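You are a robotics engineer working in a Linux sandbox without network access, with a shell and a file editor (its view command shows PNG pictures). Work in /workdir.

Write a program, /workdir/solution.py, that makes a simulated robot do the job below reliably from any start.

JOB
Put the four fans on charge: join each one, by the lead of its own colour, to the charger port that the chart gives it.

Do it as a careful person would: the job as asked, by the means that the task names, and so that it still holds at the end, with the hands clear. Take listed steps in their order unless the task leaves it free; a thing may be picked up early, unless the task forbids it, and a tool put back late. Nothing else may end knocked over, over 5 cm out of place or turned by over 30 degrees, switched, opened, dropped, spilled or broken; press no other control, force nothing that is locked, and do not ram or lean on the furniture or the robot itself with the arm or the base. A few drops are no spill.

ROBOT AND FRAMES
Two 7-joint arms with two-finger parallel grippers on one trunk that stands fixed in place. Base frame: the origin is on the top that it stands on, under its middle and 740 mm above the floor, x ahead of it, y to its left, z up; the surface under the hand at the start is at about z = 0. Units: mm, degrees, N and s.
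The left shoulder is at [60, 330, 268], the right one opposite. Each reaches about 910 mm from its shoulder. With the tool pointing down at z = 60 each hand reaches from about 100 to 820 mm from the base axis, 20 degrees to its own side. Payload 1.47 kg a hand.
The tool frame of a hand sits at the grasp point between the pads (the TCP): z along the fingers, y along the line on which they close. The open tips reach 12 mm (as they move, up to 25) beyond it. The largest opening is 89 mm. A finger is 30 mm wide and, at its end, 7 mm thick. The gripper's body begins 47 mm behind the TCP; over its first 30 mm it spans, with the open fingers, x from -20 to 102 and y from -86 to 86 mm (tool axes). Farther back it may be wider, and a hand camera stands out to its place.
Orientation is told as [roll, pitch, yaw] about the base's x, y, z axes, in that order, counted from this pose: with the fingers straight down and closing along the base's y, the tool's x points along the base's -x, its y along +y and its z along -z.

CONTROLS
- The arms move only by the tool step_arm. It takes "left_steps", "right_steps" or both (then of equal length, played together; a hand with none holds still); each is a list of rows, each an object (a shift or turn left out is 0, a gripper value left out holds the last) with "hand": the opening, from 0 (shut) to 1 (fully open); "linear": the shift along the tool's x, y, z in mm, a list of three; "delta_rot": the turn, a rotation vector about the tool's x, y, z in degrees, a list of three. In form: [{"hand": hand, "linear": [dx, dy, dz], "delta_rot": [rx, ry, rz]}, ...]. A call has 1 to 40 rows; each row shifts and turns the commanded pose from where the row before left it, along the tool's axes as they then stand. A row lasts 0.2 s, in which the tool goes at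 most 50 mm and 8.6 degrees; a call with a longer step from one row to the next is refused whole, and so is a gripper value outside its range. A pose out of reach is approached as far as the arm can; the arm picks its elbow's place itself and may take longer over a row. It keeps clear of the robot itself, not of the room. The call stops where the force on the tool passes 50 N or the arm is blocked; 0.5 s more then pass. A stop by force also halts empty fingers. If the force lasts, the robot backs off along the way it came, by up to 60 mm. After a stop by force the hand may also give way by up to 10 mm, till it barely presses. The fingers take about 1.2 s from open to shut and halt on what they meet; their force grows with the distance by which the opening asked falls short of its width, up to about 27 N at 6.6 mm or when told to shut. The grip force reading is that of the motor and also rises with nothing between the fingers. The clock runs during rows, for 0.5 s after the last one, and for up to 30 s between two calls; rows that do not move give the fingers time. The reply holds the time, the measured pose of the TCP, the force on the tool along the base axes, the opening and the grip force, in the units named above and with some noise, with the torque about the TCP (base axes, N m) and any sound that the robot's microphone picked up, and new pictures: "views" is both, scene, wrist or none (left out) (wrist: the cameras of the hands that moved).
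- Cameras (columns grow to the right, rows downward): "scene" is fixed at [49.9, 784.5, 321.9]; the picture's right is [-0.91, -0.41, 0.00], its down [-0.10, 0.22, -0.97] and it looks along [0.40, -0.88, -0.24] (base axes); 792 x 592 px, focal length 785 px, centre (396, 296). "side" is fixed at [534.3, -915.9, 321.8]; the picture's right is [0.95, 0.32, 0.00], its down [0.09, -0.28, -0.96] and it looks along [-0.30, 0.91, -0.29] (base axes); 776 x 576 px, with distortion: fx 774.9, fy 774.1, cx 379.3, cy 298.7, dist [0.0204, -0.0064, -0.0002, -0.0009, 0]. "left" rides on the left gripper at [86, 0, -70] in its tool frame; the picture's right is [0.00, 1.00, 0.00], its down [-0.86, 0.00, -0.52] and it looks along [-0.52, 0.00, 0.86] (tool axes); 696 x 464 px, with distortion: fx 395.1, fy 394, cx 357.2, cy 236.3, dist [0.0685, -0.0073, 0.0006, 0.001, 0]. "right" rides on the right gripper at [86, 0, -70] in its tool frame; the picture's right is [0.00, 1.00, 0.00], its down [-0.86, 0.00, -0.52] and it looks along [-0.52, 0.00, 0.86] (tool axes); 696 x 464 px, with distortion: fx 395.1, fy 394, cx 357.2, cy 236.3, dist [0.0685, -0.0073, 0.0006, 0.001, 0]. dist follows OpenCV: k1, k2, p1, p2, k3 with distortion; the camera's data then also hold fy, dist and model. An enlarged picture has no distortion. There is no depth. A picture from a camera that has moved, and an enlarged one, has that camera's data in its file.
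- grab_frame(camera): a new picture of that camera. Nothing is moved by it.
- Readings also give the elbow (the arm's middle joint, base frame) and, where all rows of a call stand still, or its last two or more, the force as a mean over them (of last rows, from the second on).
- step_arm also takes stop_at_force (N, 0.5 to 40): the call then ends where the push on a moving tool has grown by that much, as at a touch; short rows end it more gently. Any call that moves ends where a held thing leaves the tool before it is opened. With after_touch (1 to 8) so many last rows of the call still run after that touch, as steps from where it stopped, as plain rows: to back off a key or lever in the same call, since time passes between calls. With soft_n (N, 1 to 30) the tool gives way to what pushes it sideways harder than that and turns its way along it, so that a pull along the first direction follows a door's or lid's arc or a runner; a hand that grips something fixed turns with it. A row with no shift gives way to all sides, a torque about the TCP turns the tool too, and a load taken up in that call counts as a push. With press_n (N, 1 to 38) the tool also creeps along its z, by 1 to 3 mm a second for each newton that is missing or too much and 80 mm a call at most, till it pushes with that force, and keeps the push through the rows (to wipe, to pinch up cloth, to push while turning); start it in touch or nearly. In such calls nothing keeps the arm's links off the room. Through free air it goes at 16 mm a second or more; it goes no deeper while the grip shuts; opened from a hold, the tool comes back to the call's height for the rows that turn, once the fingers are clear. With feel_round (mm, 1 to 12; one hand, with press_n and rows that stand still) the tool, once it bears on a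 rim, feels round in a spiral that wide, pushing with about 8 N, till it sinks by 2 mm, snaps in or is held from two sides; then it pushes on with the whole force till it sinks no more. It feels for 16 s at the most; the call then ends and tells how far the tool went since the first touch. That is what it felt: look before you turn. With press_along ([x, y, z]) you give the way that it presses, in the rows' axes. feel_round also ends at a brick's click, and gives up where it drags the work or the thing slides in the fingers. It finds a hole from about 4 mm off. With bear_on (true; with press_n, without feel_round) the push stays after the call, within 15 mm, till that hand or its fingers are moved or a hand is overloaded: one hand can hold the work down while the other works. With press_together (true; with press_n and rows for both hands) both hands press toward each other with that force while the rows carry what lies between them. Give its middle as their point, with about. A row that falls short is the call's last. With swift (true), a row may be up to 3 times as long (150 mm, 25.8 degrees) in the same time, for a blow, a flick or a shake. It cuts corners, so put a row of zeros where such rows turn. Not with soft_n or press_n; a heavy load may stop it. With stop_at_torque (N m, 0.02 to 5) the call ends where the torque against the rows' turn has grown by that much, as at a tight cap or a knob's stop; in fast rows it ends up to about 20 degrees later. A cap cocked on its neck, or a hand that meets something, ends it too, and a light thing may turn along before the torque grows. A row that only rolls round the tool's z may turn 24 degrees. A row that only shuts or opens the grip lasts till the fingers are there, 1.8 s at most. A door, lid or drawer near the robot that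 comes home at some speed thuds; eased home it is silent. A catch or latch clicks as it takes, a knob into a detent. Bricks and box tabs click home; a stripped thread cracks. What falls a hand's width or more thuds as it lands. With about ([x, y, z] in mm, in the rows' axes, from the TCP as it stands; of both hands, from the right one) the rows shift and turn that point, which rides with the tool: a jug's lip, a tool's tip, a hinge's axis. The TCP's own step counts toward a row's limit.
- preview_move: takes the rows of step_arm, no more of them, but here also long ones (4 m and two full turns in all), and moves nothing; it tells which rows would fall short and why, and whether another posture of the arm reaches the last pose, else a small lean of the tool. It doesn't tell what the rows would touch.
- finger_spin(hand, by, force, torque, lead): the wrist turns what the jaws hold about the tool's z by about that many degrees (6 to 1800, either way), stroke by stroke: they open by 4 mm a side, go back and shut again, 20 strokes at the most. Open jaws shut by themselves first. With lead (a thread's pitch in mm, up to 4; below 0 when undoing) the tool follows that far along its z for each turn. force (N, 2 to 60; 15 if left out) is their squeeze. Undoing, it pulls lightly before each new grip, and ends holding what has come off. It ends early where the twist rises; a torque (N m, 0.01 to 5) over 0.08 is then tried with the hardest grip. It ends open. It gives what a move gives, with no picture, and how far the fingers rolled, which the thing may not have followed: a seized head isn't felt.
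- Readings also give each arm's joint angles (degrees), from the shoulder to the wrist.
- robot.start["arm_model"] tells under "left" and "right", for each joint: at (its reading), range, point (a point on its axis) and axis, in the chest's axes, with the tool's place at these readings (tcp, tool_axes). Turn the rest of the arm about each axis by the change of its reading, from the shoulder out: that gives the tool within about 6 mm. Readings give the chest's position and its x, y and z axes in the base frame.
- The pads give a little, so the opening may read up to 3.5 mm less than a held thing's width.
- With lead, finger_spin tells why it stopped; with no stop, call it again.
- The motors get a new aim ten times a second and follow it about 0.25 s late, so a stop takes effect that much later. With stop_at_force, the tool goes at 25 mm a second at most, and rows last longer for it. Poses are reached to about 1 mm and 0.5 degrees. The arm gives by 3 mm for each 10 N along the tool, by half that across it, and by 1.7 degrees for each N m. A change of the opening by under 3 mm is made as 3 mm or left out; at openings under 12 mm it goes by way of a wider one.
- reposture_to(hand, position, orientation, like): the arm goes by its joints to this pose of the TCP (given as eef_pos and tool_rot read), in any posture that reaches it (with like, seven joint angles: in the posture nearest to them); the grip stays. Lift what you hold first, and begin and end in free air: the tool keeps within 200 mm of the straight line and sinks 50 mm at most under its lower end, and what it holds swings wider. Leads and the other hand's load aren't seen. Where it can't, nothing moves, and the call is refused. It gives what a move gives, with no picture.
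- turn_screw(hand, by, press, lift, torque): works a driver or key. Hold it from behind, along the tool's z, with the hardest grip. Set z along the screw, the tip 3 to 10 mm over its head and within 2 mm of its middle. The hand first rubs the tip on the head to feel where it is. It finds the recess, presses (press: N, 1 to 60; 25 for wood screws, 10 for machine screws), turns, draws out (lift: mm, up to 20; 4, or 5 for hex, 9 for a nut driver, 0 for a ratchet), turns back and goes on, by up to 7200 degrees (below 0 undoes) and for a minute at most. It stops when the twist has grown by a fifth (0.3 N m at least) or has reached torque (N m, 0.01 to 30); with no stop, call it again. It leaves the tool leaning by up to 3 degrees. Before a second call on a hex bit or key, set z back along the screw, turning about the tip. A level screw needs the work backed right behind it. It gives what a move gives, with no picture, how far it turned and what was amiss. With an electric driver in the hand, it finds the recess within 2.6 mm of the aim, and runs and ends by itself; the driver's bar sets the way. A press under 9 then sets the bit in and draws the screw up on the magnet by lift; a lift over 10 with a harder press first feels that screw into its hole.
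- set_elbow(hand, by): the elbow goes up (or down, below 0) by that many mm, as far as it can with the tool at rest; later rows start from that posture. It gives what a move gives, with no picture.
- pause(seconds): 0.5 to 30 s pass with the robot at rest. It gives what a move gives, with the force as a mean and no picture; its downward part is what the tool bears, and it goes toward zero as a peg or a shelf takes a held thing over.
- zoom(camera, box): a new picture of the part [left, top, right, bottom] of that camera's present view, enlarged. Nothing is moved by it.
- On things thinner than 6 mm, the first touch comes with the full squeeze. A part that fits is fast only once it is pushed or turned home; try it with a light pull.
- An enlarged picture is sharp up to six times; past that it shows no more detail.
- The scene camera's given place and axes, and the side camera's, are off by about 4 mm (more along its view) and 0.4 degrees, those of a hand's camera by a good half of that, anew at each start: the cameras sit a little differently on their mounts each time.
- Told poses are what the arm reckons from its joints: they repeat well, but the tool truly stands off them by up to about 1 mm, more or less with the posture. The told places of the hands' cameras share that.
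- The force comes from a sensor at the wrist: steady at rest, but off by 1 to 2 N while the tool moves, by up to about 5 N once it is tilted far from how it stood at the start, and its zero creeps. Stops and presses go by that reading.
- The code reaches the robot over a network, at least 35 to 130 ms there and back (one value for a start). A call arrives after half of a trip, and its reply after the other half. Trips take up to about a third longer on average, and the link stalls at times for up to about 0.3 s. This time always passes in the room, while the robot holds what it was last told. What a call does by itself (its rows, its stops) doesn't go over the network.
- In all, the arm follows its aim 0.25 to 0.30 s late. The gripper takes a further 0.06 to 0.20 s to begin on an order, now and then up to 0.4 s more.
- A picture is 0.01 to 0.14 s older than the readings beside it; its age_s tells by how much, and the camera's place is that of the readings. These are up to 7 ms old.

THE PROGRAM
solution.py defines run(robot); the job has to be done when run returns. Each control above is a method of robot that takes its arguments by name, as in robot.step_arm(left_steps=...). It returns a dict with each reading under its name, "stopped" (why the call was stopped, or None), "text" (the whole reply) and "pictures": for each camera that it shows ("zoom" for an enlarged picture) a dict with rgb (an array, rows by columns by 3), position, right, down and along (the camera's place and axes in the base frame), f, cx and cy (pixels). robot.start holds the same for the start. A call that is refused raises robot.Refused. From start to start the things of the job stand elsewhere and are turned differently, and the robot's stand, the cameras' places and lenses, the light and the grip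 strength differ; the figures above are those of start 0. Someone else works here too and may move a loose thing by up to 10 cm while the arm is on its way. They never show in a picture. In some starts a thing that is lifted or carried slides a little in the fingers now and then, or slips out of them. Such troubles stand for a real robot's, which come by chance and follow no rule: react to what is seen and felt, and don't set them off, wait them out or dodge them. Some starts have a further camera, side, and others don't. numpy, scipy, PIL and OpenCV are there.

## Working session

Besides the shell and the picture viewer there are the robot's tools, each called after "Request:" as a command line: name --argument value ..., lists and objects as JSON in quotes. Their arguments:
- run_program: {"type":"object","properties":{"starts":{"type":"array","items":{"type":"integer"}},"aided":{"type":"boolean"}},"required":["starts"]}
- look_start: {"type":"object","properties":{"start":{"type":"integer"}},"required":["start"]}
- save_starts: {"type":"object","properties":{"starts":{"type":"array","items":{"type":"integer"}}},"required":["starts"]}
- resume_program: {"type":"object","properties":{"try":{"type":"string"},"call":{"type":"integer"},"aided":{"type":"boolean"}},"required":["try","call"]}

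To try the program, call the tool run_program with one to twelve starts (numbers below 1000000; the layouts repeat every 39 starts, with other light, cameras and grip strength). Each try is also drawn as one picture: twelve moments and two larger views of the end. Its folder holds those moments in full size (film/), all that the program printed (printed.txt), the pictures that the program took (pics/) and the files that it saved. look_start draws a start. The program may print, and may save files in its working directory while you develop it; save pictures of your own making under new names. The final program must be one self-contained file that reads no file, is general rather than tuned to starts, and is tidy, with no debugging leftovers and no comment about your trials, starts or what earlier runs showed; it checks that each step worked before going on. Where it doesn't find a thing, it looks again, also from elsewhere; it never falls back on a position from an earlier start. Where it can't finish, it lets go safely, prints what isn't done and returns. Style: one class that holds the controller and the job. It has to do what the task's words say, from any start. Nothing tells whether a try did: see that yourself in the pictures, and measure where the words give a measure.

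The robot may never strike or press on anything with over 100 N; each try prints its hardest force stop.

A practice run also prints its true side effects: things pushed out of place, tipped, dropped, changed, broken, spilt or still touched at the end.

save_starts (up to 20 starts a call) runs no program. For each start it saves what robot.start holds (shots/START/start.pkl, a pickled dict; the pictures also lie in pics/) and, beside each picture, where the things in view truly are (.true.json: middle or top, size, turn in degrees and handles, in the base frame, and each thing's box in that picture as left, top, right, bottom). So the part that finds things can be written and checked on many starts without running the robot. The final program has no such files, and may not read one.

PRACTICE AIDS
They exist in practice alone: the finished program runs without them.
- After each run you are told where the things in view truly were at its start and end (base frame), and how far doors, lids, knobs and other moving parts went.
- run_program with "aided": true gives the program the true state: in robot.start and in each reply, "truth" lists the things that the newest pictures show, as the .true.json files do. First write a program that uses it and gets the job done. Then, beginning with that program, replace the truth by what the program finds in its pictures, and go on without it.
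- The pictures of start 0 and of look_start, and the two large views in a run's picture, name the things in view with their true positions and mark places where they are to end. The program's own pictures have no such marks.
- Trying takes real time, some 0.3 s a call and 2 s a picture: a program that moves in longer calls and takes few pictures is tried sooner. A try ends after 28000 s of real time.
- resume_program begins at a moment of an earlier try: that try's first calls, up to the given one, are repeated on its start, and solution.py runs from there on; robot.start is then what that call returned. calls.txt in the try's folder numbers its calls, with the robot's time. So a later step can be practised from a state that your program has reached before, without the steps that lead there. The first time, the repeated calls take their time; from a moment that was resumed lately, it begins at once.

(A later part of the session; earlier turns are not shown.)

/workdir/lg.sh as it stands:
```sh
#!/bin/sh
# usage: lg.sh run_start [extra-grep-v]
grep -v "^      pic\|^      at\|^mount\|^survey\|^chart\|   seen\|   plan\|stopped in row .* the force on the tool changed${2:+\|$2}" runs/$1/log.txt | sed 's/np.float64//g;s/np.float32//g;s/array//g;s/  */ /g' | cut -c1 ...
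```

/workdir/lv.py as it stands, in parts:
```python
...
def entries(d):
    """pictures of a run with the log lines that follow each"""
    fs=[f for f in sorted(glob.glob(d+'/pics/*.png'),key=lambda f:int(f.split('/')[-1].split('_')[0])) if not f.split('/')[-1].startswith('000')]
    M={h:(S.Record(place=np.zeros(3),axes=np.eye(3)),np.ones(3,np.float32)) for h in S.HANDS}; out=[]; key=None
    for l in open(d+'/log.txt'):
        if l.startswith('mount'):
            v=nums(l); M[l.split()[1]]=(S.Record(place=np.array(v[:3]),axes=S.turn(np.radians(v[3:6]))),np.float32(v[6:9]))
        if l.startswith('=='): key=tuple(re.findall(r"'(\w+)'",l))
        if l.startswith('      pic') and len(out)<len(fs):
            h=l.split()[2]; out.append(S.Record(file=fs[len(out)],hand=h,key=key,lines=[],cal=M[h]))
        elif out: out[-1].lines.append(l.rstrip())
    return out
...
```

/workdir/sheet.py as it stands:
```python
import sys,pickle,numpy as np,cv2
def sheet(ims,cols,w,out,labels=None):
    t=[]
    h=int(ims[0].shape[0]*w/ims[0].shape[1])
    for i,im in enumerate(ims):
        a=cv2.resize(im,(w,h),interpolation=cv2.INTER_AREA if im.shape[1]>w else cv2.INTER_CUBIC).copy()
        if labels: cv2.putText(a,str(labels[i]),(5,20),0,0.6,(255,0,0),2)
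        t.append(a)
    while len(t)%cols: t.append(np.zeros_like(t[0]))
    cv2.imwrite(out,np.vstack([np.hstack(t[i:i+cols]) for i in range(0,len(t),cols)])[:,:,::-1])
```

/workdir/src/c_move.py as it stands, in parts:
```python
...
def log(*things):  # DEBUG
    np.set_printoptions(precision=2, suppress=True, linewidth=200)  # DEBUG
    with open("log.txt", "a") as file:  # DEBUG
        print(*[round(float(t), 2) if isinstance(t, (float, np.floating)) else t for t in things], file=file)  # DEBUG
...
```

```bash
cd /workdir; cat cl.py; cat lv.py; ls runs/016_start8 runs/016_start8/film | head -40; awk '/== \(.blue., .small.\) 368/,/SETBACK/' runs/016_start8/log.txt | sed 's/np.float64//g;s/np.float32//g;s/array//g;s/  */ /g' | cut -c1-150 | head -120
```

```text
# pictures before a log line matching the pattern
import sys,re,glob,cv2
from sheet import sheet
run,pat,cols,w=sys.argv[1],sys.argv[2],int(sys.argv[3]),int(sys.argv[4]); back=int(sys.argv[5]) if len(sys.argv)>5 else 1
skip=int(sys.argv[6]) if len(sys.argv)>6 else 0
ims=[];names=[]
for d in sorted(glob.glob(f'runs/{run}*')):
    fs=[f for f in sorted(glob.glob(d+'/pics/*.png'),key=lambda f:int(f.split('/')[-1].split('_')[0])) if not f.split('/')[-1].startswith('000')]
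    k=0;seen=set();key=''
    for l in open(d+'/log.txt'):
        if l.startswith('      pic'): k+=1
        if l.startswith('=='): key=''.join(x[0] for x in re.findall(r"'(\w+)'",l))
        if re.search(pat,l) and (key not in seen or skip<0):
            seen.add(key)
            for b in range(back,0,-1):
                if k-b<len(fs): ims.append(cv2.imread(fs[k-b])[:,:,::-1]); names.append(f"{d.split('start')[1]} {key} {fs[k-b].split('/')[-1][:-4]}")
ims,names=ims[max(skip,0):][:24],names[max(skip,0):][:24]
sheet(ims,cols,w,'v/o.png',names); print(len(ims))
from dv import *
import re
from m15 import nums
S.log=lambda *a:None
def entries(d):
    """pictures of a run with the log lines that follow each"""
    fs=[f for f in sorted(glob.glob(d+'/pics/*.png'),key=lambda f:int(f.split('/')[-1].split('_')[0])) if not f.split('/')[-1].startswith('000')]
    M={h:(S.Record(place=np.zeros(3),axes=np.eye(3)),np.ones(3,np.float32)) for h in S.HANDS}; out=[]; key=None
    for l in open(d+'/log.txt'):
        if l.startswith('mount'):
            v=nums(l); M[l.split()[1]]=(S.Record(place=np.array(v[:3]),axes=S.turn(np.radians(v[3:6]))),np.float32(v[6:9]))
        if l.startswith('=='): key=tuple(re.findall(r"'(\w+)'",l))
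        if l.startswith('      pic') and len(out)<len(fs):
            h=l.split()[2]; out.append(S.Record(file=fs[len(out)],hand=h,key=key,lines=[],cal=M[h]))
        elif out: out[-1].lines.append(l.rstrip())
    return out
def view(e):
    v=pic(e.file); t=S.compose(v,e.cal[0]); return S.changed(v,rgb=v.rgb*e.cal[1],place=t.place,axes=t.axes)
def draw(v,fit,im=None,c=(255,0,0)):
    im=np.ascontiguousarray(np.clip(v.rgb*255,0,255).astype(np.uint8)) if im is None else im
    C=np.array([[-28*i,(j-.5)*fit.across,(k-.5)*fit.height] for i,j,k in np.ndindex(2,2,2)])
    p=S.project(v,fit.place+C@fit.axes.T).astype(int)
    for a in range(8):
        for b in (1,2,4):
            if not a&b: cv2.line(im,tuple(p[a].tolist()),tuple(p[a|b].tolist()),c,1)
    return im
runs/016_start8:
calls.txt
film
film.png
log.txt
pics
printed.txt
solution.py

runs/016_start8/film:
00_0s.png
01_38s.png
02_84s.png
03_124s.png
04_175s.png
05_272s.png
06_377s.png
07_576s.png
08_673s.png
09_799s.png
10_983s.png
11_1101s.png
== ('blue', 'small') 368 489.3 55.02
 at 369 left 491.5 [256. 215. 309.] [ 96. -56. -26. 140. -35. 107. -69.] 4.0 [0. 0.6 0.5]
 at 370 left 494.0 [294. 462. 355.] [ 45. -61. -37. 126. -33. 108. -81.] 2.0 [0. 0.4 0.2]
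 at 371 left 494.8 [300. 500. 350.] [ 40. -59. -40. 125. -35. 104. -83.] 1.0 [-0.1 0.7 0.1]
 at 372 right 496.9 [ 325. -327. 298.] [ 54. -37. -46. 127. -10. 99. -136.] 1.0 [-0.5 -0.6 0.5]
 pic 374 right
 seen blue small True [ 334.3 -460.58 4.5 ] -153.92 [1. 0.53 0.66]
 seen blue large True [ 313.31 -417.22 4.49] -154.12 [0.61 1. 0.62]
 plan right 27.0 0.97 [ 46. 45. -53. 114. -2. 90. 139.] [ 48. 16. -39. 107. 14. 88. 4.]
 at 376 right 506.0 [ 340. -375. 277.] [ 48. -12. -50. 117. -8. 106. -26.] 4.0 [-0.6 -0.5 0.7]
 at 377 right 509.4 [ 357. -432. 151.] [ 47. 31. -55. 115. -6. 96. 105.] 1.0 [-0.3 -0.5 0.8]
 at 378 right 510.8 [ 362. -447. 96.] [ 46. 45. -53. 114. -2. 90. 139.] 0.0 [-0.3 -0.3 0.9]
 pic 380 right
 close small True [ 333.98 -458.65 4.5 ] -154.14 0.0 1.0
 # 384 step_arm [] stopped in row 9 (right hand): the force on the tool changed by as much as was asked; the commanded pose now lies on the row's line
 touch [-0.17 0.09 -0.81] [-0.4 -0.3 1.8]
 shut [-0.37 0.19 0.09] [-0.7 -0.6 1.3] 13.2
 pic 388 right
 tight [ 0.85 0.4 -0.01] 0.51 (([-15.88, 0.15, 0.41]), 90)
 at 389 right 526.2 [ 396. -359. 188.] [ 49. 22. -52. 109. 0. 100. 90.] 1.0 [-0.4 -0.4 0.7]
 at 390 right 528.3 [ 440. -248. 207.] [ 48. 14. -41. 107. 10. 93. 25.] 2.0 [-0.4 -0.3 0.1]
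 at 391 right 529.4 [ 455. -211. 183.] [ 47. 16. -37. 107. 13. 88. 4.] 3.0 [-0.5 -0.3 0.5]
 pic 393 right
 slot None
 pic 395 right
 slot (([ 432.28, -209.51, 42.2 ]), (0.1), (0.23), (0.63))
 pic 397 right
 slot (([ 432.05, -209.51, 42.2 ]), (-0.1), (0.65), (0.68))
 pic 399 right
 slot (([ 432.09, -209.49, 42.14]), (0.6), (0.61), (0.64))
 socket [ 432.06 -209.5 42.13]
 pic 400 right
 tight [ 1.13 -0.8 0. ] 0.6 (([-16.67, 0.26, 0.29]), 0)
 push 1.01 [ 1.25 0.19 12.51]
 feed 2.0 [ 1.15 0.19 10.41] [ 0.2 0. -0.2] 
 feed 2.0 [1.05 0.09 8.91] [-0.1 -0.3 1.1] 
 feed 1.0 [1.35 0.19 8.11] [-0.1 -0.2 1.4] 
 feed 1.0 [2.25 0.89 8.31] [0.2 1. 4.3] 
 feed 1.0 [2.75 1.19 8.31] [0.4 1.4 6.6] 
 feed 1.0 [2.35 0.99 7.61] [0.3 1.2 7.2] 
 feed -2.16 [1.45 1.49 8.31] [-0.1 1. 4.6] 
 feed -2.0 [1.15 0.69 8.61] [0.1 0.5 1.4] 
 feed -2.0 [ 0.95 0.99 10.81] [ 0.1 -0.1 -0.2] 
 pushed 1.01 False 1.65 0.31 7.2 1.11 [ 0.95 0.99 10.81]
 push 2.21 [ 2.75 -0.31 9.51]
 feed 2.0 [ 3.15 -0.21 8.51] [0.1 0.1 2.6] 
 feed 1.0 [3.25 0.39 8.01] [-0.1 0. 2.5] 
 feed 1.0 [ 3.65 -0.31 8.31] [-0.1 -0.9 5.6] 
 feed 1.0 [ 4.05 -0.21 7.81] [-0.3 -1. 5.6] 
 feed 1.0 [ 4.65 -1.21 7.91] [-0.2 -1.1 9. ] 
 feed 2.0 [ 5.05 -1.21 7.41] [-0.7 -2.2 12.4] 
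 feed 2.0 [ 5.05 -1.81 6.41] [-0.6 -2.3 13.9] 
 feed 2.0 [ 4.95 -1.51 5.11] [-0.7 -2. 15.1] 
 feed 2.0 [ 5.25 -1.61 5.11] [-0.9 -0.9 18.9] 
 feed 2.0 [ 5.35 -1.71 5.01] [-2. -1.6 24.2] 
 feed 2.0 [ 6.05 -2.31 4.71] [-2.6 -2.7 28.5] 
 feed 2.0 [ 6.05 -2.41 4.71] [-3.4 -2.1 33.4] 
 feed -4.0 [ 5.65 -4.61 4.51] [-1.1 -3.5 24. ] 
 feed -4.0 [ 5.55 -4.51 4.61] [ 2.8 -2.4 13.9] 
 feed -4.0 [ 3.45 -4.21 4.41] [ 1.9 -0.2 5.5] 
 feed -2.0 [ 1.25 -4.41 4.41] [1.7 0.2 2.2] 
 feed -2.0 [ 1.45 -4.51 5.31] [ 0.2 -0.3 -0.1] 
 feed -2.0 [ 1.25 -4.41 7.81] [ 0.1 -0.1 -0.3] 
 feed -2.0 [ 0.85 -4.51 9.71] [ 0.1 0. -0.7] 
 feed -2.0 [ 1.25 -4.81 11.61] [-0.1 0.3 -0.2] 
 pushed 2.21 False 2.39 1.04 33.4 -1.79 [ 1.25 -4.81 11.61]
 pic 435 right
 push 2.21 [ 2.15 -0.11 9.51]
 feed 2.0 [ 2.15 -0.31 7.41] [ 0. -0.1 -0.4] 
 feed 1.0 [ 2.05 -0.01 6.41] [-0.1 0. -0.3] 
 feed 1.0 [ 2.05 -0.01 6.41] [ 0. -0.2 -0.4] 
 feed 1.0 [ 2.25 -0.11 5.41] [-0.1 0. -0.2] 
 feed 1.0 [ 2.15 -0.21 4.51] [-0.1 -0.2 0.4] 
 feed 1.0 [ 2.25 -0.21 4.41] [-0.6 -0.3 2.4] 
 feed 1.0 [ 2.35 -0.21 4.31] [-1.5 -0.4 5. ] 
 feed 1.0 [ 2.35 -0.11 4.31] [-0.9 -1. 7. ] 
 feed 1.0 [ 2.35 -0.21 4.31] [-0.6 -0.2 8.8] 
 feed -2.64 [ 2.25 -0.21 4.41] [0.5 0.2 4.1] 
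 feed -2.0 [ 1.25 -0.61 4.31] [-0.5 -0.1 0.5] 
 feed -2.0 [ 1.35 -0.51 6.71] [ 0. -0.2 -0.2] 
 feed -2.0 [ 1.25 -0.51 8.61] [-0.1 0.1 -0.3] 
 pushed 2.21 False -2.07 0.12 8.8 -2.19 [ 1.25 -0.51 8.61]
 push -0.19 [-0.65 0.69 8.21]
 feed 1.0 [-0.65 0.69 8.21] [ 0. 0.1 -0.1] 
 feed 1.0 [-0.45 0.69 6.81] [ 0.1 -0.1 0. ] 
 feed 1.0 [-0.35 0.59 5.91] [0.1 0. 0.2] 
 feed 1.0 [-0.15 0.69 5.31] [-0.2 0.3 1.2] 
 feed 1.0 [-0.45 0.69 4.41] [-0.8 0.2 2.7] 
 feed 1.0 [-0.35 0.69 3.71] [-0.9 0.2 4.2] 
 feed 1.0 [-0.25 0.69 3.51] [-1.3 0. 5.4] 
 feed 1.0 [-0.15 0.69 3.21] [-1.9 -0.1 7.8] 
 feed 2.0 [-0.25 0.49 2.91] [-0.5 0.2 9.2] 
 feed 2.0 [-0.25 0.29 1.81] [-1.1 -0.5 11.8] 
 feed 2.0 [-0.05 -0.01 1.01] [-2.3 -0.3 15.5] 
 feed 2.0 [-0.05 -0.01 0.81] [-2.6 -1.2 19. ] 
 feed 2.0 [ 0.05 -0.01 0.71] [-4.5 -1.6 24.1] 
 feed 2.0 [ 0.05 -0.01 0.61] [-3.8 -1.6 28.3] 
 feed 2.0 [0.05 0.09 0.31] [-6.8 -2.1 33.5] 
 feed -4.0 [-0.15 -0.01 0.41] [-1.6 0. 22.6] 
 feed -4.0 [-0.35 -0.01 0.51] [ 2.4 1. 12.2] 
 feed -3.66 [-1.65 -0.11 0.61] [3.4 1.2 5.4] 
 feed -2.0 [-1.65 -0.11 0.61] [3.6 0.4 0.8] 
 feed -2.0 [-1.65 -0.31 0.81] [ 3.7 1. -3.3] 
 feed -2.0 [-1.55 -0.01 3.31] [ 3. 0. -2.9] 
 feed -2.0 [-0.95 -0.21 5.71] [ 1.4 0.9 -2.3] 
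 feed -2.0 [-0.85 -0.01 7.51] [ 1.2 0.3 -1.6] 
 pushed -0.19 False -1.67 1.52 33.5 -6.19 [-0.85 -0.01 7.51]
 push 3.41 [3.65 0.19 8.51]
 feed 1.0 [3.55 0.29 8.01] [ 0.9 0.4 -0.4] 
 feed 1.0 [3.45 0.09 6.41] [ 0.5 0.2 -0.3] 
 feed 1.0 [3.45 0.09 6.51] [ 0.4 0.1 -0.3] 
 feed 1.0 [ 3.15 -0.01 4.31] [-2.5 -0.3 0.6] 
 feed 1.0 [ 2.75 -0.11 3.91] [-0.3 0.3 -0.2] 
 feed 1.0 [ 2.55 -0.51 2.61] [-1.7 0.9 0.4] 
 feed 1.0 [ 2.35 -0.31 2.21] [-1.5 -0.5 0.6] 
 feed 1.0 [ 2.15 -0.21 1.01] [-2.2 -1.1 1.6] 
 feed 1.0 [ 2.05 -0.31 0.71] [-1.6 0. 3.4] 
 feed 1.0 [ 2.05 -0.31 0.71] [-2.1 -0.2 6.2] 
 feed 1.0 [ 2.15 -0.31 0.71] [-3.3 -0.5 8.8] 
 feed -2.64 [ 1.85 -0.01 1.51] [ 1.5 -0.3 2.8] 
```

```bash
cd /workdir; cat sheet.py; ls runs/016_start8/pics | grep png | tr '\n' ' ' | cut -c1-2500
```

```text
import sys,pickle,numpy as np,cv2
def sheet(ims,cols,w,out,labels=None):
    t=[]
    h=int(ims[0].shape[0]*w/ims[0].shape[1])
    for i,im in enumerate(ims):
        a=cv2.resize(im,(w,h),interpolation=cv2.INTER_AREA if im.shape[1]>w else cv2.INTER_CUBIC).copy()
        if labels: cv2.putText(a,str(labels[i]),(5,20),0,0.6,(255,0,0),2)
        t.append(a)
    while len(t)%cols: t.append(np.zeros_like(t[0]))
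    cv2.imwrite(out,np.vstack([np.hstack(t[i:i+cols]) for i in range(0,len(t),cols)])[:,:,::-1])
000_left.png 000_right.png 000_scene.png 000_side.png 006_left.png 012_right.png 018_left.png 026_right.png 031_right.png 036_right.png 044_zoom.png 054_zoom.png 060_zoom.png 062_zoom.png 063_zoom.png 090_right.png 099_zoom.png 111_zoom.png 117_zoom.png 119_zoom.png 120_zoom.png 204_left.png 211_zoom.png 222_zoom.png 228_zoom.png 230_zoom.png 231_zoom.png 261_left.png 268_zoom.png 277_zoom.png 283_zoom.png 285_zoom.png 286_zoom.png 313_left.png 316_left.png 323_zoom.png 331_zoom.png 338_zoom.png 340_zoom.png 341_zoom.png 365_left.png 368_left.png 375_zoom.png 383_zoom.png 388_zoom.png 390_zoom.png 391_zoom.png 420_right.png 426_zoom.png 435_zoom.png 440_zoom.png 442_zoom.png 444_zoom.png 446_zoom.png 447_zoom.png 484_right.png 619_right.png 636_left.png 637_zoom.png 638_zoom.png 639_zoom.png 640_zoom.png 641_zoom.png 642_zoom.png 648_right.png 649_zoom.png 650_zoom.png 651_zoom.png 652_zoom.png 653_zoom.png 654_zoom.png 658_right.png 664_zoom.png 668_right.png 671_right.png 674_right.png 677_right.png 680_right.png 694_right.png 706_right.png 719_right.png 733_right.png 746_right.png 759_right.png 770_right.png 795_right.png 802_zoom.png 808_right.png 814_zoom.png 818_zoom.png 822_right.png 830_zoom.png 835_zoom.png 
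```

```bash
cd /workdir; cat > ps.py <<'E'
# ps.py RUN_startS COLS W n1 n2 ... : sheet of the numbered pictures
import sys,glob,cv2
from sheet import sheet
d=sys.argv[1]; fs=[glob.glob(f'runs/{d}/pics/{int(n):03d}_*.png')[0] for n in sys.argv[4:]]
sheet([cv2.imread(f)[:,:,::-1] for f in fs],int(sys.argv[2]),int(sys.argv[3]),'v/o.png',[f.split('/')[-1][:-4] for f in fs])
E
python3 ps.py 016_start8 3 520 440 442 444 446 447 484 619 636 648
```

```text
(no output)
```

View /workdir/v/o.png

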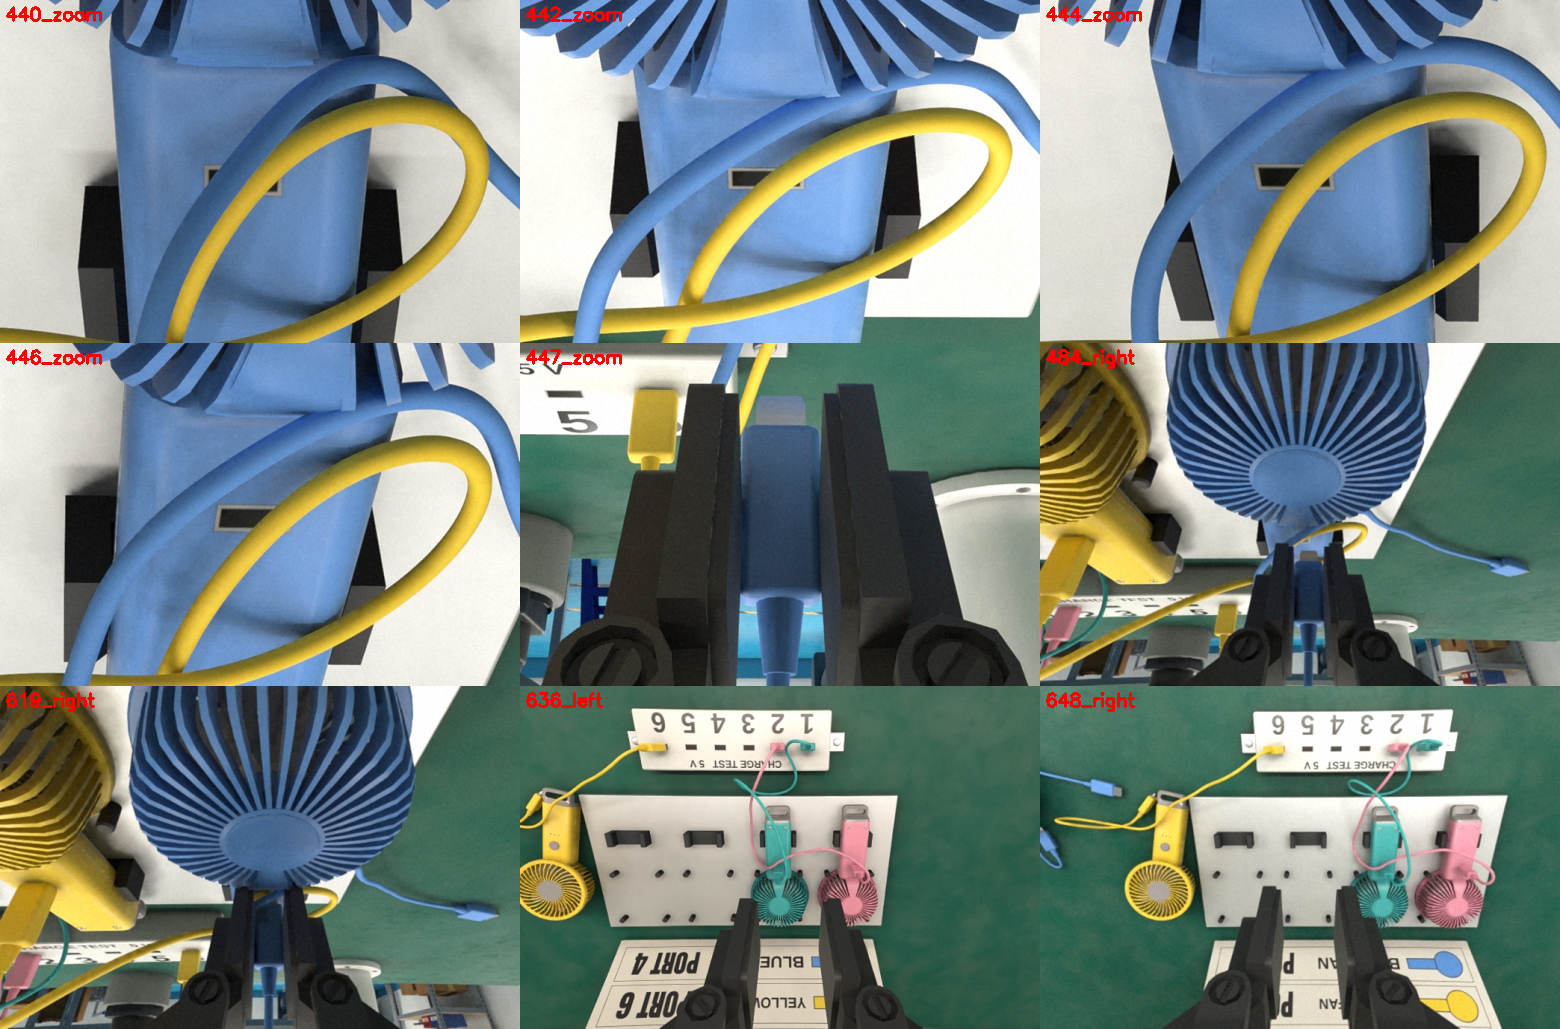

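```bash
cd /workdir; ./lg.sh 016_start23 "feed\|tight\|slot\| push \|shut\|depth\|socket" | cut -c1-150| head -90
```

```text
== ('yellow', 'small') 48 69.2 14.25
 close small True [ 126.01 -160.76 4.5 ] -142.59 0.0 1.0
 touch [-0.44 0.4 -0.71] [ 0.4 -0.1 0.6]
 # 93 step_arm ['heard: snap'] None
 pushed 0.0 True 0.4 1.41 15.5 -6.88 [-0.39 -0.51 0.32]
== ('yellow', 'large') 100 140.3 22.71
 close large False [185.18 -85.56 8.5 ] -124.72 0.0 1.0
 touch [ 0.02 -0.4 -1.11] [0. 0.3 0.9]
 pushed 0.23 False -0.54 0.1 8.6 -0.64 [-0.44 -0.88 11.36]
 pushed 1.43 False -0.54 0.1 8.0 -0.64 [-0.04 0.92 11.26]
 # 166 step_arm ['heard: snap'] None
 pushed -0.97 True -1.13 1.95 15.6 -10.04 [-0.34 -1.48 -0.94]
== ('teal', 'small') 171 227.6 28.5
 close small True [367.34 419.34 4.5 ] 159.51 0.0 1.0
 touch [ 0.08 -0.21 -0.68] [-0.2 0.2 -0.2]
 # 212 step_arm ['heard: snap'] None
 pushed 0.0 True 0.36 1.7 12.7 -6.56 [-0.64 -0.14 0.24]
== ('teal', 'large') 216 287.8 34.82
 awkward no hand can take it where it lies
 close large True [384.8 465.61 5.82] 129.23 9.72 0.99
 close large True [383.33 465.98 5.54] 129.16 5.77 1.0
 touch [ 0.44 0.09 -1.25] [-0.9 -0.4 1.2]
 lay [389.28 519. 4.5 ] 140.0 [393.89 515.13 52.2 ]
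 laid [-0.09 0.57 0.1 ] [-0.6 -0.7 0. ]
SETBACK ('teal', 'large') no hand can take it where it lies
== ('teal', 'large') 258 371.6 61.13
 close large True [392.1 519.78 4.5 ] 111.47 0.0 1.0
 touch [-0. -0.34 -0.91] [-0.3 0.2 0. ]
 # 300 step_arm ['heard: snap'] None
 pushed 0.39 True -0.71 1.79 13.7 -8.48 [0.66 0.85 0.62]
== ('pink', 'small') 304 433.3 65.78
 close small True [125.61 395.96 4.5 ] -172.76 0.0 1.0
 touch [ 0.55 0.84 -0.71] [ 0.6 -0.2 0. ]
 refused left [245. 369. 187.] [ 68. -10. -62. 137. -16. 103. 55.] it found no way there; nothing moved
 # 349 step_arm ['heard: snap'] None
 pushed 0.55 True -0.99 1.47 14.8 -8.51 [-1.63 -0.03 -1.51]
== ('pink', 'large') 354 517.3 78.14
 awkward no hand can take it where it lies
 close large False [123.28 455.36 8.5 ] 161.85 0.0 1.0
 touch [ 0.09 0.11 -0.83] [0.7 0.2 0.1]
 lay [176.84 514.79 8.5 ] 160.0 [202.76 505.36 50.2 ]
 laid [ 0.24 -0.66 -0.2 ] [ 0.8 -0.1 -0.5]
SETBACK ('pink', 'large') no hand can take it where it lies
== ('pink', 'large') 378 563.0 93.27
 close large False [177.58 514.41 8.5 ] 158.32 0.0 1.0
 touch [ 0.07 -0.3 -0.88] [0.5 0.1 0.2]
 pushed 1.2 False 5.24 4.44 32.6 0.28 [-0.75 -0.54 17.88]
 pushed 1.2 False 3.49 4.22 35.4 -1.62 [ 0.55 0.36 15.18]
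 pushed 1.2 False -0.02 0.3 7.1 -0.32 [ 0.65 0.56 10.98]
 pushed 2.4 False 0.82 0.94 10.4 -0.22 [ 0.35 2.76 12.28]
 pushed -0.0 False -0.05 0.35 7.3 -0.42 [ 0.45 0.86 11.08]
 pushed 3.6 False 1.18 0.9 8.0 0.28 [ 0.15 4.06 11.68]
 pushed -1.2 False 0.65 0.16 9.4 0.48 [-0.55 -1.44 10.68]
 pushed 4.8 False 2.24 1.61 30.2 0.48 [-1.15 3.46 14.28]
 pushed -2.4 False 0.58 0.2 9.8 0.38 [-1.25 -1.04 11.48]
SETBACK ('pink', 'large') it did not snap in
 lay [146. 480. 8.5] 180.0 [176.17 480.61 99.4 ]
 laid [-0.07 0.09 -0.5 ] [-0.1 -0.1 -0.3]
== ('pink', 'large') 559 796.8 115.99
 awkward no hand can take it where it lies
 close large True [146.4 482.67 4.5 ] -170.44 0.0 1.0
 touch [-0.54 -0.31 -0.65] [-0.5 -0.3 0.3]
 lay [179.28 429. 4.5 ] 140.0 [195.85 415.1 53.2 ]
 laid [-0.05 -0.2 -0.8 ] [-0.6 -0.2 -0.5]
SETBACK ('pink', 'large') no hand can take it where it lies
== ('blue', 'small') 600 885.9 156.56
 awkward no hand can take it where it lies
 close small True [303.75 4.91 11.18] 156.65 -23.63 0.98
 close small True [300.25 5.48 13.23] 156.3 -11.64 1.0
 close small False [302.74 5.23 9.61] 156.25 -15.42 0.99
 pieces 2592 [302.74 5.23 9.61] [(([330., -8., 23.]), 33, 153), (([342., -14., 28.]), 48, 149), (([316., -72., 4.]), 255, -173), (([285., -78., 3.]), 
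 touch [ 0.89 0.66 -1.91] [ 0.6 -0.2 -0.5]
 # 671 step_arm ['heard: thud'] None
 touch [ 0.61 0.43 -1.26] [-0.4 -0.7 1.9]
 touch [ 0.14 0.1 -3.67] [ 0.3 -0.5 0.2]
 lay [173.16 85.21 4.5 ] -20.0 [-66.84 172.56 53.1 ]
 laid [ 36.64 -22.06 -0.5 ] [ 0.1 -0.5 -0.8]
SETBACK ('blue', 'small') no hand can take it where it lies
== ('blue', 'small') 698 1072.0 205.1
```

```bash
cd /workdir; ./lg.sh 016_start2 "feed\|tight\|slot\| push \|shut\|depth\|socket" | cut -c1-150| head -100
```

```text
== ('yellow', 'small') 27 41.6 11.47
 close small True [ 138.88 -174.4 4.5 ] -144.17 0.0 1.0
 touch [ 0.43 -0.22 -0.67] [ 1.3 -0.2 -0.5]
 refused right [272. -89. 195.] [133. 8. -72. 123. -15. 90. 52.] it found no way there; nothing moved
 pushed 0.0 False -0.67 0.16 9.1 -0.82 [-0.02 -0.74 7.98]
 pushed 1.2 False -0.42 0.3 9.2 -0.82 [-1.32 -0.44 7.78]
 pushed -1.2 False -1.26 0.86 7.0 -2.12 [ 1.58 -0.04 7.98]
 pushed 2.4 False -0.92 0.1 9.4 -1.12 [-3.02 -0.54 8.08]
 # 119 step_arm ['heard: snap'] None
 pushed -2.4 True -0.15 1.84 14.8 -7.72 [ 1.28 0.16 -0.62]
== ('yellow', 'large') 125 185.8 20.13
 close large True [ 110.49 -135.08 4.5 ] -152.43 0.0 1.0
 touch [ 0.36 0.15 -1.01] [ 1. 0.4 -0.8]
 pushed -0.77 False 0.32 0.09 7.2 0.22 [ 0.08 -0.47 11.32]
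 pushed 0.43 False 0.12 0.14 9.1 -0.08 [-0.82 0.23 10.62]
 # 190 step_arm ['heard: snap'] None
 pushed -1.97 True -0.86 1.62 14.6 -8.78 [1.98 0.43 0.32]
== ('teal', 'small') 195 275.5 25.0
 close small True [161.56 221.33 4.5 ] -145.1 0.0 0.98
 touch [ 0.21 0.7 -1.11] [0.1 0.5 0.6]
 # 238 step_arm ['heard: snap'] None
 pushed 0.0 True -0.24 1.5 12.7 -5.94 [-1.32 -0.54 0.86]
== ('teal', 'large') 243 346.7 37.37
 close large True [147.9 260.12 4.5 ] 162.36 0.0 0.97
 touch [ 0.96 0.04 -0.91] [0. 0.3 0.6]
 # 290 step_arm ['heard: snap'] None
 pushed 0.79 True -1.94 1.59 15.2 -9.52 [-0.38 -0. -0.32]
== ('pink', 'small') 295 422.5 45.96
 close small True [157.36 366.97 5.54] -157.59 -7.78 1.0
 close small True [157.03 366.82 6.96] -157.55 1.07 1.0
 close small True [157.15 366.72 7.89] -157.58 3.83 1.0
 touch [-0.15 -0.92 -3.09] [-0.2 0. 0.5]
 pushed 0.09 False -0.27 0.24 9.4 -0.7 [0.7 0.35 8.2 ]
 pushed 1.29 False 0.53 1.22 33.5 -3.5 [-0.4 1.85 8.1 ]
 pushed -1.11 False -0.18 0.02 7.5 -0.2 [-1.3 -0.25 9.7 ]
 pushed 2.49 False -0.18 0.12 9.3 -0.3 [1.4 0.95 8.5 ]
 pushed -2.31 False -0.2 0.1 7.5 -0.3 [-1.7 0.45 8.1 ]
 pushed 3.69 False 0.05 0.26 7.6 -0.2 [ 3.7 -0.55 9.3 ]
 pushed -3.51 False -0.15 0.15 7.6 -0.3 [-4.2 0.35 7.8 ]
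SETBACK ('pink', 'small') it did not snap in
 lay [176.84 385.21 4.5 ] -160.0 [205.6 395.68 97.6 ]
 laid [0.7 0.12 0.3 ] [ 0.5 0.2 -0.3]
== ('pink', 'small') 444 647.1 79.48
 close small True [267.46 385.08 4.5 ] -158.57 0.0 0.71
SETBACK ('pink', 'small') it did not lie where it had been seen
== ('pink', 'small') 461 675.3 92.18
 close small True [181.33 398.36 5.82] 150.65 -3.97 0.56
SETBACK ('pink', 'small') it did not lie where it had been seen
== ('pink', 'large') 490 726.6 114.67
 awkward it was not found
SETBACK ('pink', 'large') it was not found
== ('pink', 'large') 542 804.8 136.04
 refused left [187. 170. 297.] [ 86. 103. -148. 129. 24. 160. 125.] it found no way there; nothing moved
 awkward it was not found
SETBACK ('pink', 'large') it was not found
== ('pink', 'large') 601 908.8 168.37
 awkward it was not found
SETBACK ('pink', 'large') it was not found
== ('blue', 'small') 665 1024.1 207.19
 close small True [ 344.36 -283.25 4.5 ] 174.27 0.0 1.0
 touch [-0.29 -0.57 -0.81] [ 0. 0.1 -2.3]
 # 708 step_arm ['heard: snap'] None
 pushed -1.49 True -0.65 1.49 13.4 -7.55 [ 0.78 -0.41 -0.65]
```

```bash
cd /workdir; ls runs/016_start23/film; cat runs/016_start23/printed.txt | cut -c1-600; grep -n "socket\|==" runs/016_start23/log.txt | head -20
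```

```text
00_0s.png
01_34s.png
02_74s.png
03_126s.png
04_177s.png
05_245s.png
06_342s.png
07_481s.png
08_627s.png
09_787s.png
10_929s.png
11_1101s.png
TIMEOUT [('pl', False, ['no hand can take i', 'it did not snap in', 'no hand can take i']), ('tl', True, ['no hand can take i', 'it came out again']), ('bl', False, []), ('bs', False, ['no hand can take i'])]
49:== ('yellow', 'small') 48 69.2 14.25
76:   socket [432.26  96.49  41.45]
100:== ('yellow', 'large') 100 140.3 22.71
124:   socket [272.75  61.11  29.86]
169:== ('teal', 'small') 171 227.6 28.5
192:   socket [431.29 203.14  43.23]
211:== ('teal', 'large') 216 287.8 34.82
246:== ('teal', 'large') 258 371.6 61.13
269:   socket [270.31 239.39  30.25]
289:== ('pink', 'small') 304 433.3 65.78
315:   socket [431.46 309.22  42.98]
337:== ('pink', 'large') 354 517.3 78.14
358:== ('pink', 'large') 378 563.0 93.27
389:   socket [271.46 201.91  29.75]
520:== ('pink', 'large') 559 796.8 115.99
553:== ('blue', 'small') 600 885.9 156.56
633:== ('blue', 'small') 698 1072.0 205.1
```

View /workdir/runs/016_start23/film.png

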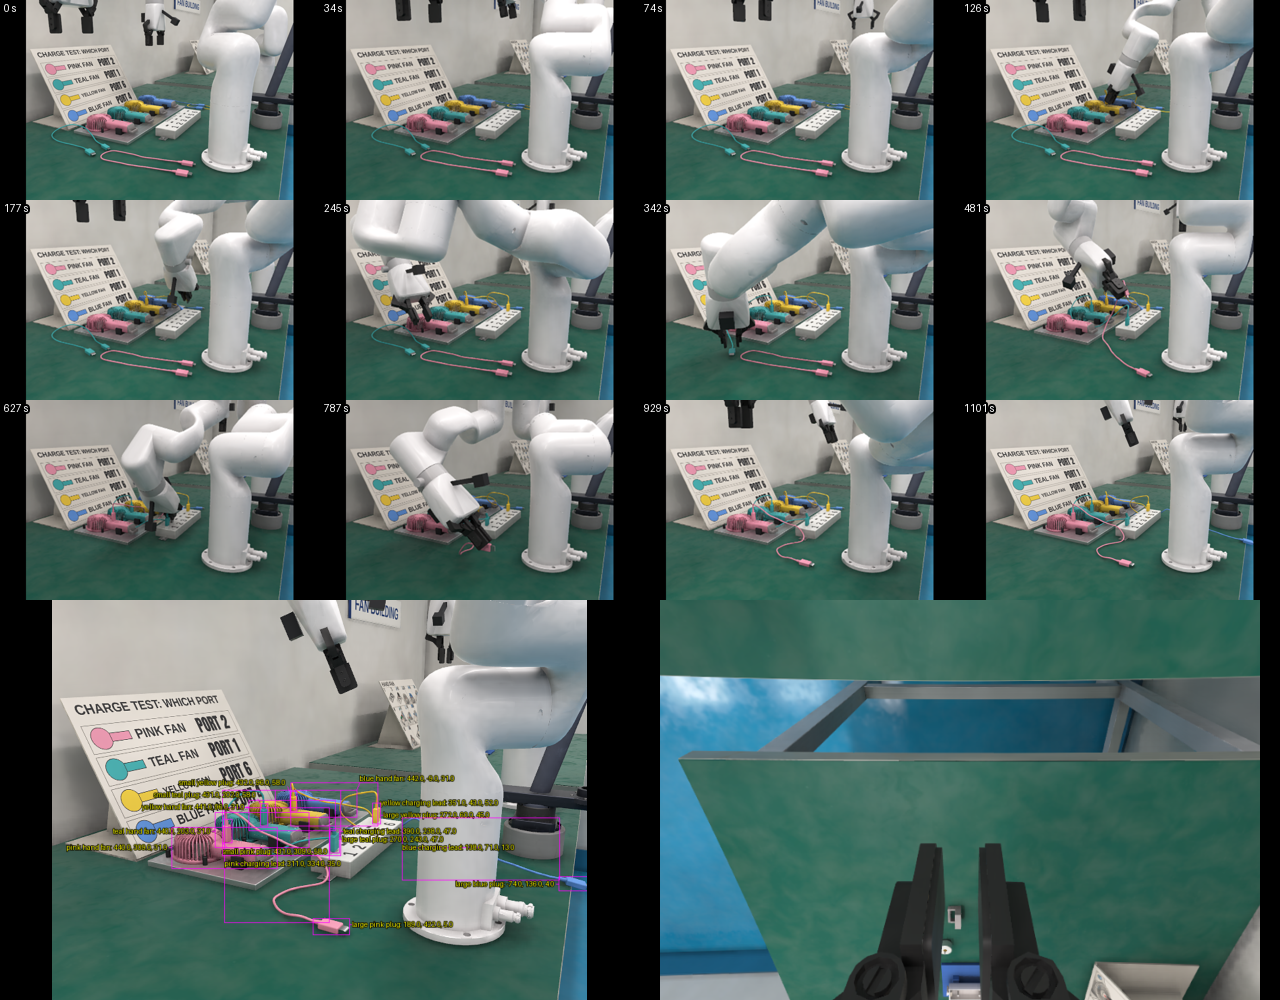

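```bash
cd /workdir; cat > pk.py <<'E'
# pk.py RUN_startS KEY(e.g. ps) COLS W [first] [count]: pictures taken during attempts at that plug, with the log line after each
import sys,re,glob,cv2
from sheet import sheet
d='runs/'+sys.argv[1]; want=sys.argv[2]; first=int(sys.argv[5]) if len(sys.argv)>5 else 0; count=int(sys.argv[6]) if len(sys.argv)>6 else 12
fs=[f for f in sorted(glob.glob(d+'/pics/*.png'),key=lambda f:int(f.split('/')[-1].split('_')[0])) if not f.split('/')[-1].startswith('000')]
L=open(d+'/log.txt').read().split('\n'); k=0; key=''; out=[]
for i,l in enumerate(L):
    if l.startswith('=='): key=''.join(x[0] for x in re.findall(r"'(\w+)'",l))
    if l.startswith('      pic'):
        if key==want and k<len(fs): out.append((fs[k],(L[i+1].split() or [''])[0]))
        k+=1
print(len(out)); out=out[first:first+count]
sheet([cv2.imread(f)[:,:,::-1] for f,_ in out],int(sys.argv[3]),int(sys.argv[4]),'v/o.png',[f"{first+j} {f.split('/')[-1][:3]} {t}" for j,(f,t) in enumerate(out)])
E
python3 pk.py 016_start2 ps 4 390 0 20;  awk '/== \(.pink., .small.\) 295/,/SETBACK/' runs/016_start2/log.txt | sed 's/np.float64//g;s/np.float32//g;s/array//g;s/  */ /g' | grep "tight\|slot\|socket\|shut\|plan\|seen" | cut -c1-150
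```

```text
24
 seen pink large True [137.77 411.65 4.53] -157.17 [0.61 0.66 0.6 ]
 seen pink small True [157.45 368.55 4.52] -158.29 [0.71 0.57 0.53]
 seen pink large True [139.74 412.31 4.52] -157.12 [0.59 0.68 0.58]
 seen pink small True [156.52 365.96 4.51] -158.31 [0.61 0.57 0.59]
 seen pink small True [137.12 413.66 4.51] -157.34 [0.61 0.6 0.62]
 seen pink small True [157. 367.35 4.53] -157.13 [0.71 0.58 0.62]
 plan left 27.0 1.08 [ 51. 30. -71. 144. 17. 93. 158.] [ 51. 17. -41. 107. 14. 88. 2.]
 plan left 27.0 1.19 [ 69. 54. -88. 147. 31. 100. 139.] [ 53. 18. -44. 106. 15. 88. 2.]
 plan left 27.0 1.14 [ 59. 55. -78. 141. 28. 103. 139.] [ 53. 18. -44. 106. 15. 88. 2.]
 shut [-0.05 -0.92 -1.89] [-0.4 0.3 0.3] 13.1
 tight [-0.69 0.4 -0.01] 0.5 (([-14.75, -0.37, -2.72]), 90)
 slot (([434.26, 207.32, 42.2 ]), (-0.4), (0.96), (1.0))
 slot (([434.52, 207.34, 42.2 ]), (-0.2), (0.91), (1.0))
 socket [434.06 207.33 41.91]
 tight [ 0.31 -1.22 -0.04] 0.52 (([-16.63, 1.78, -2.14]), 4)
```

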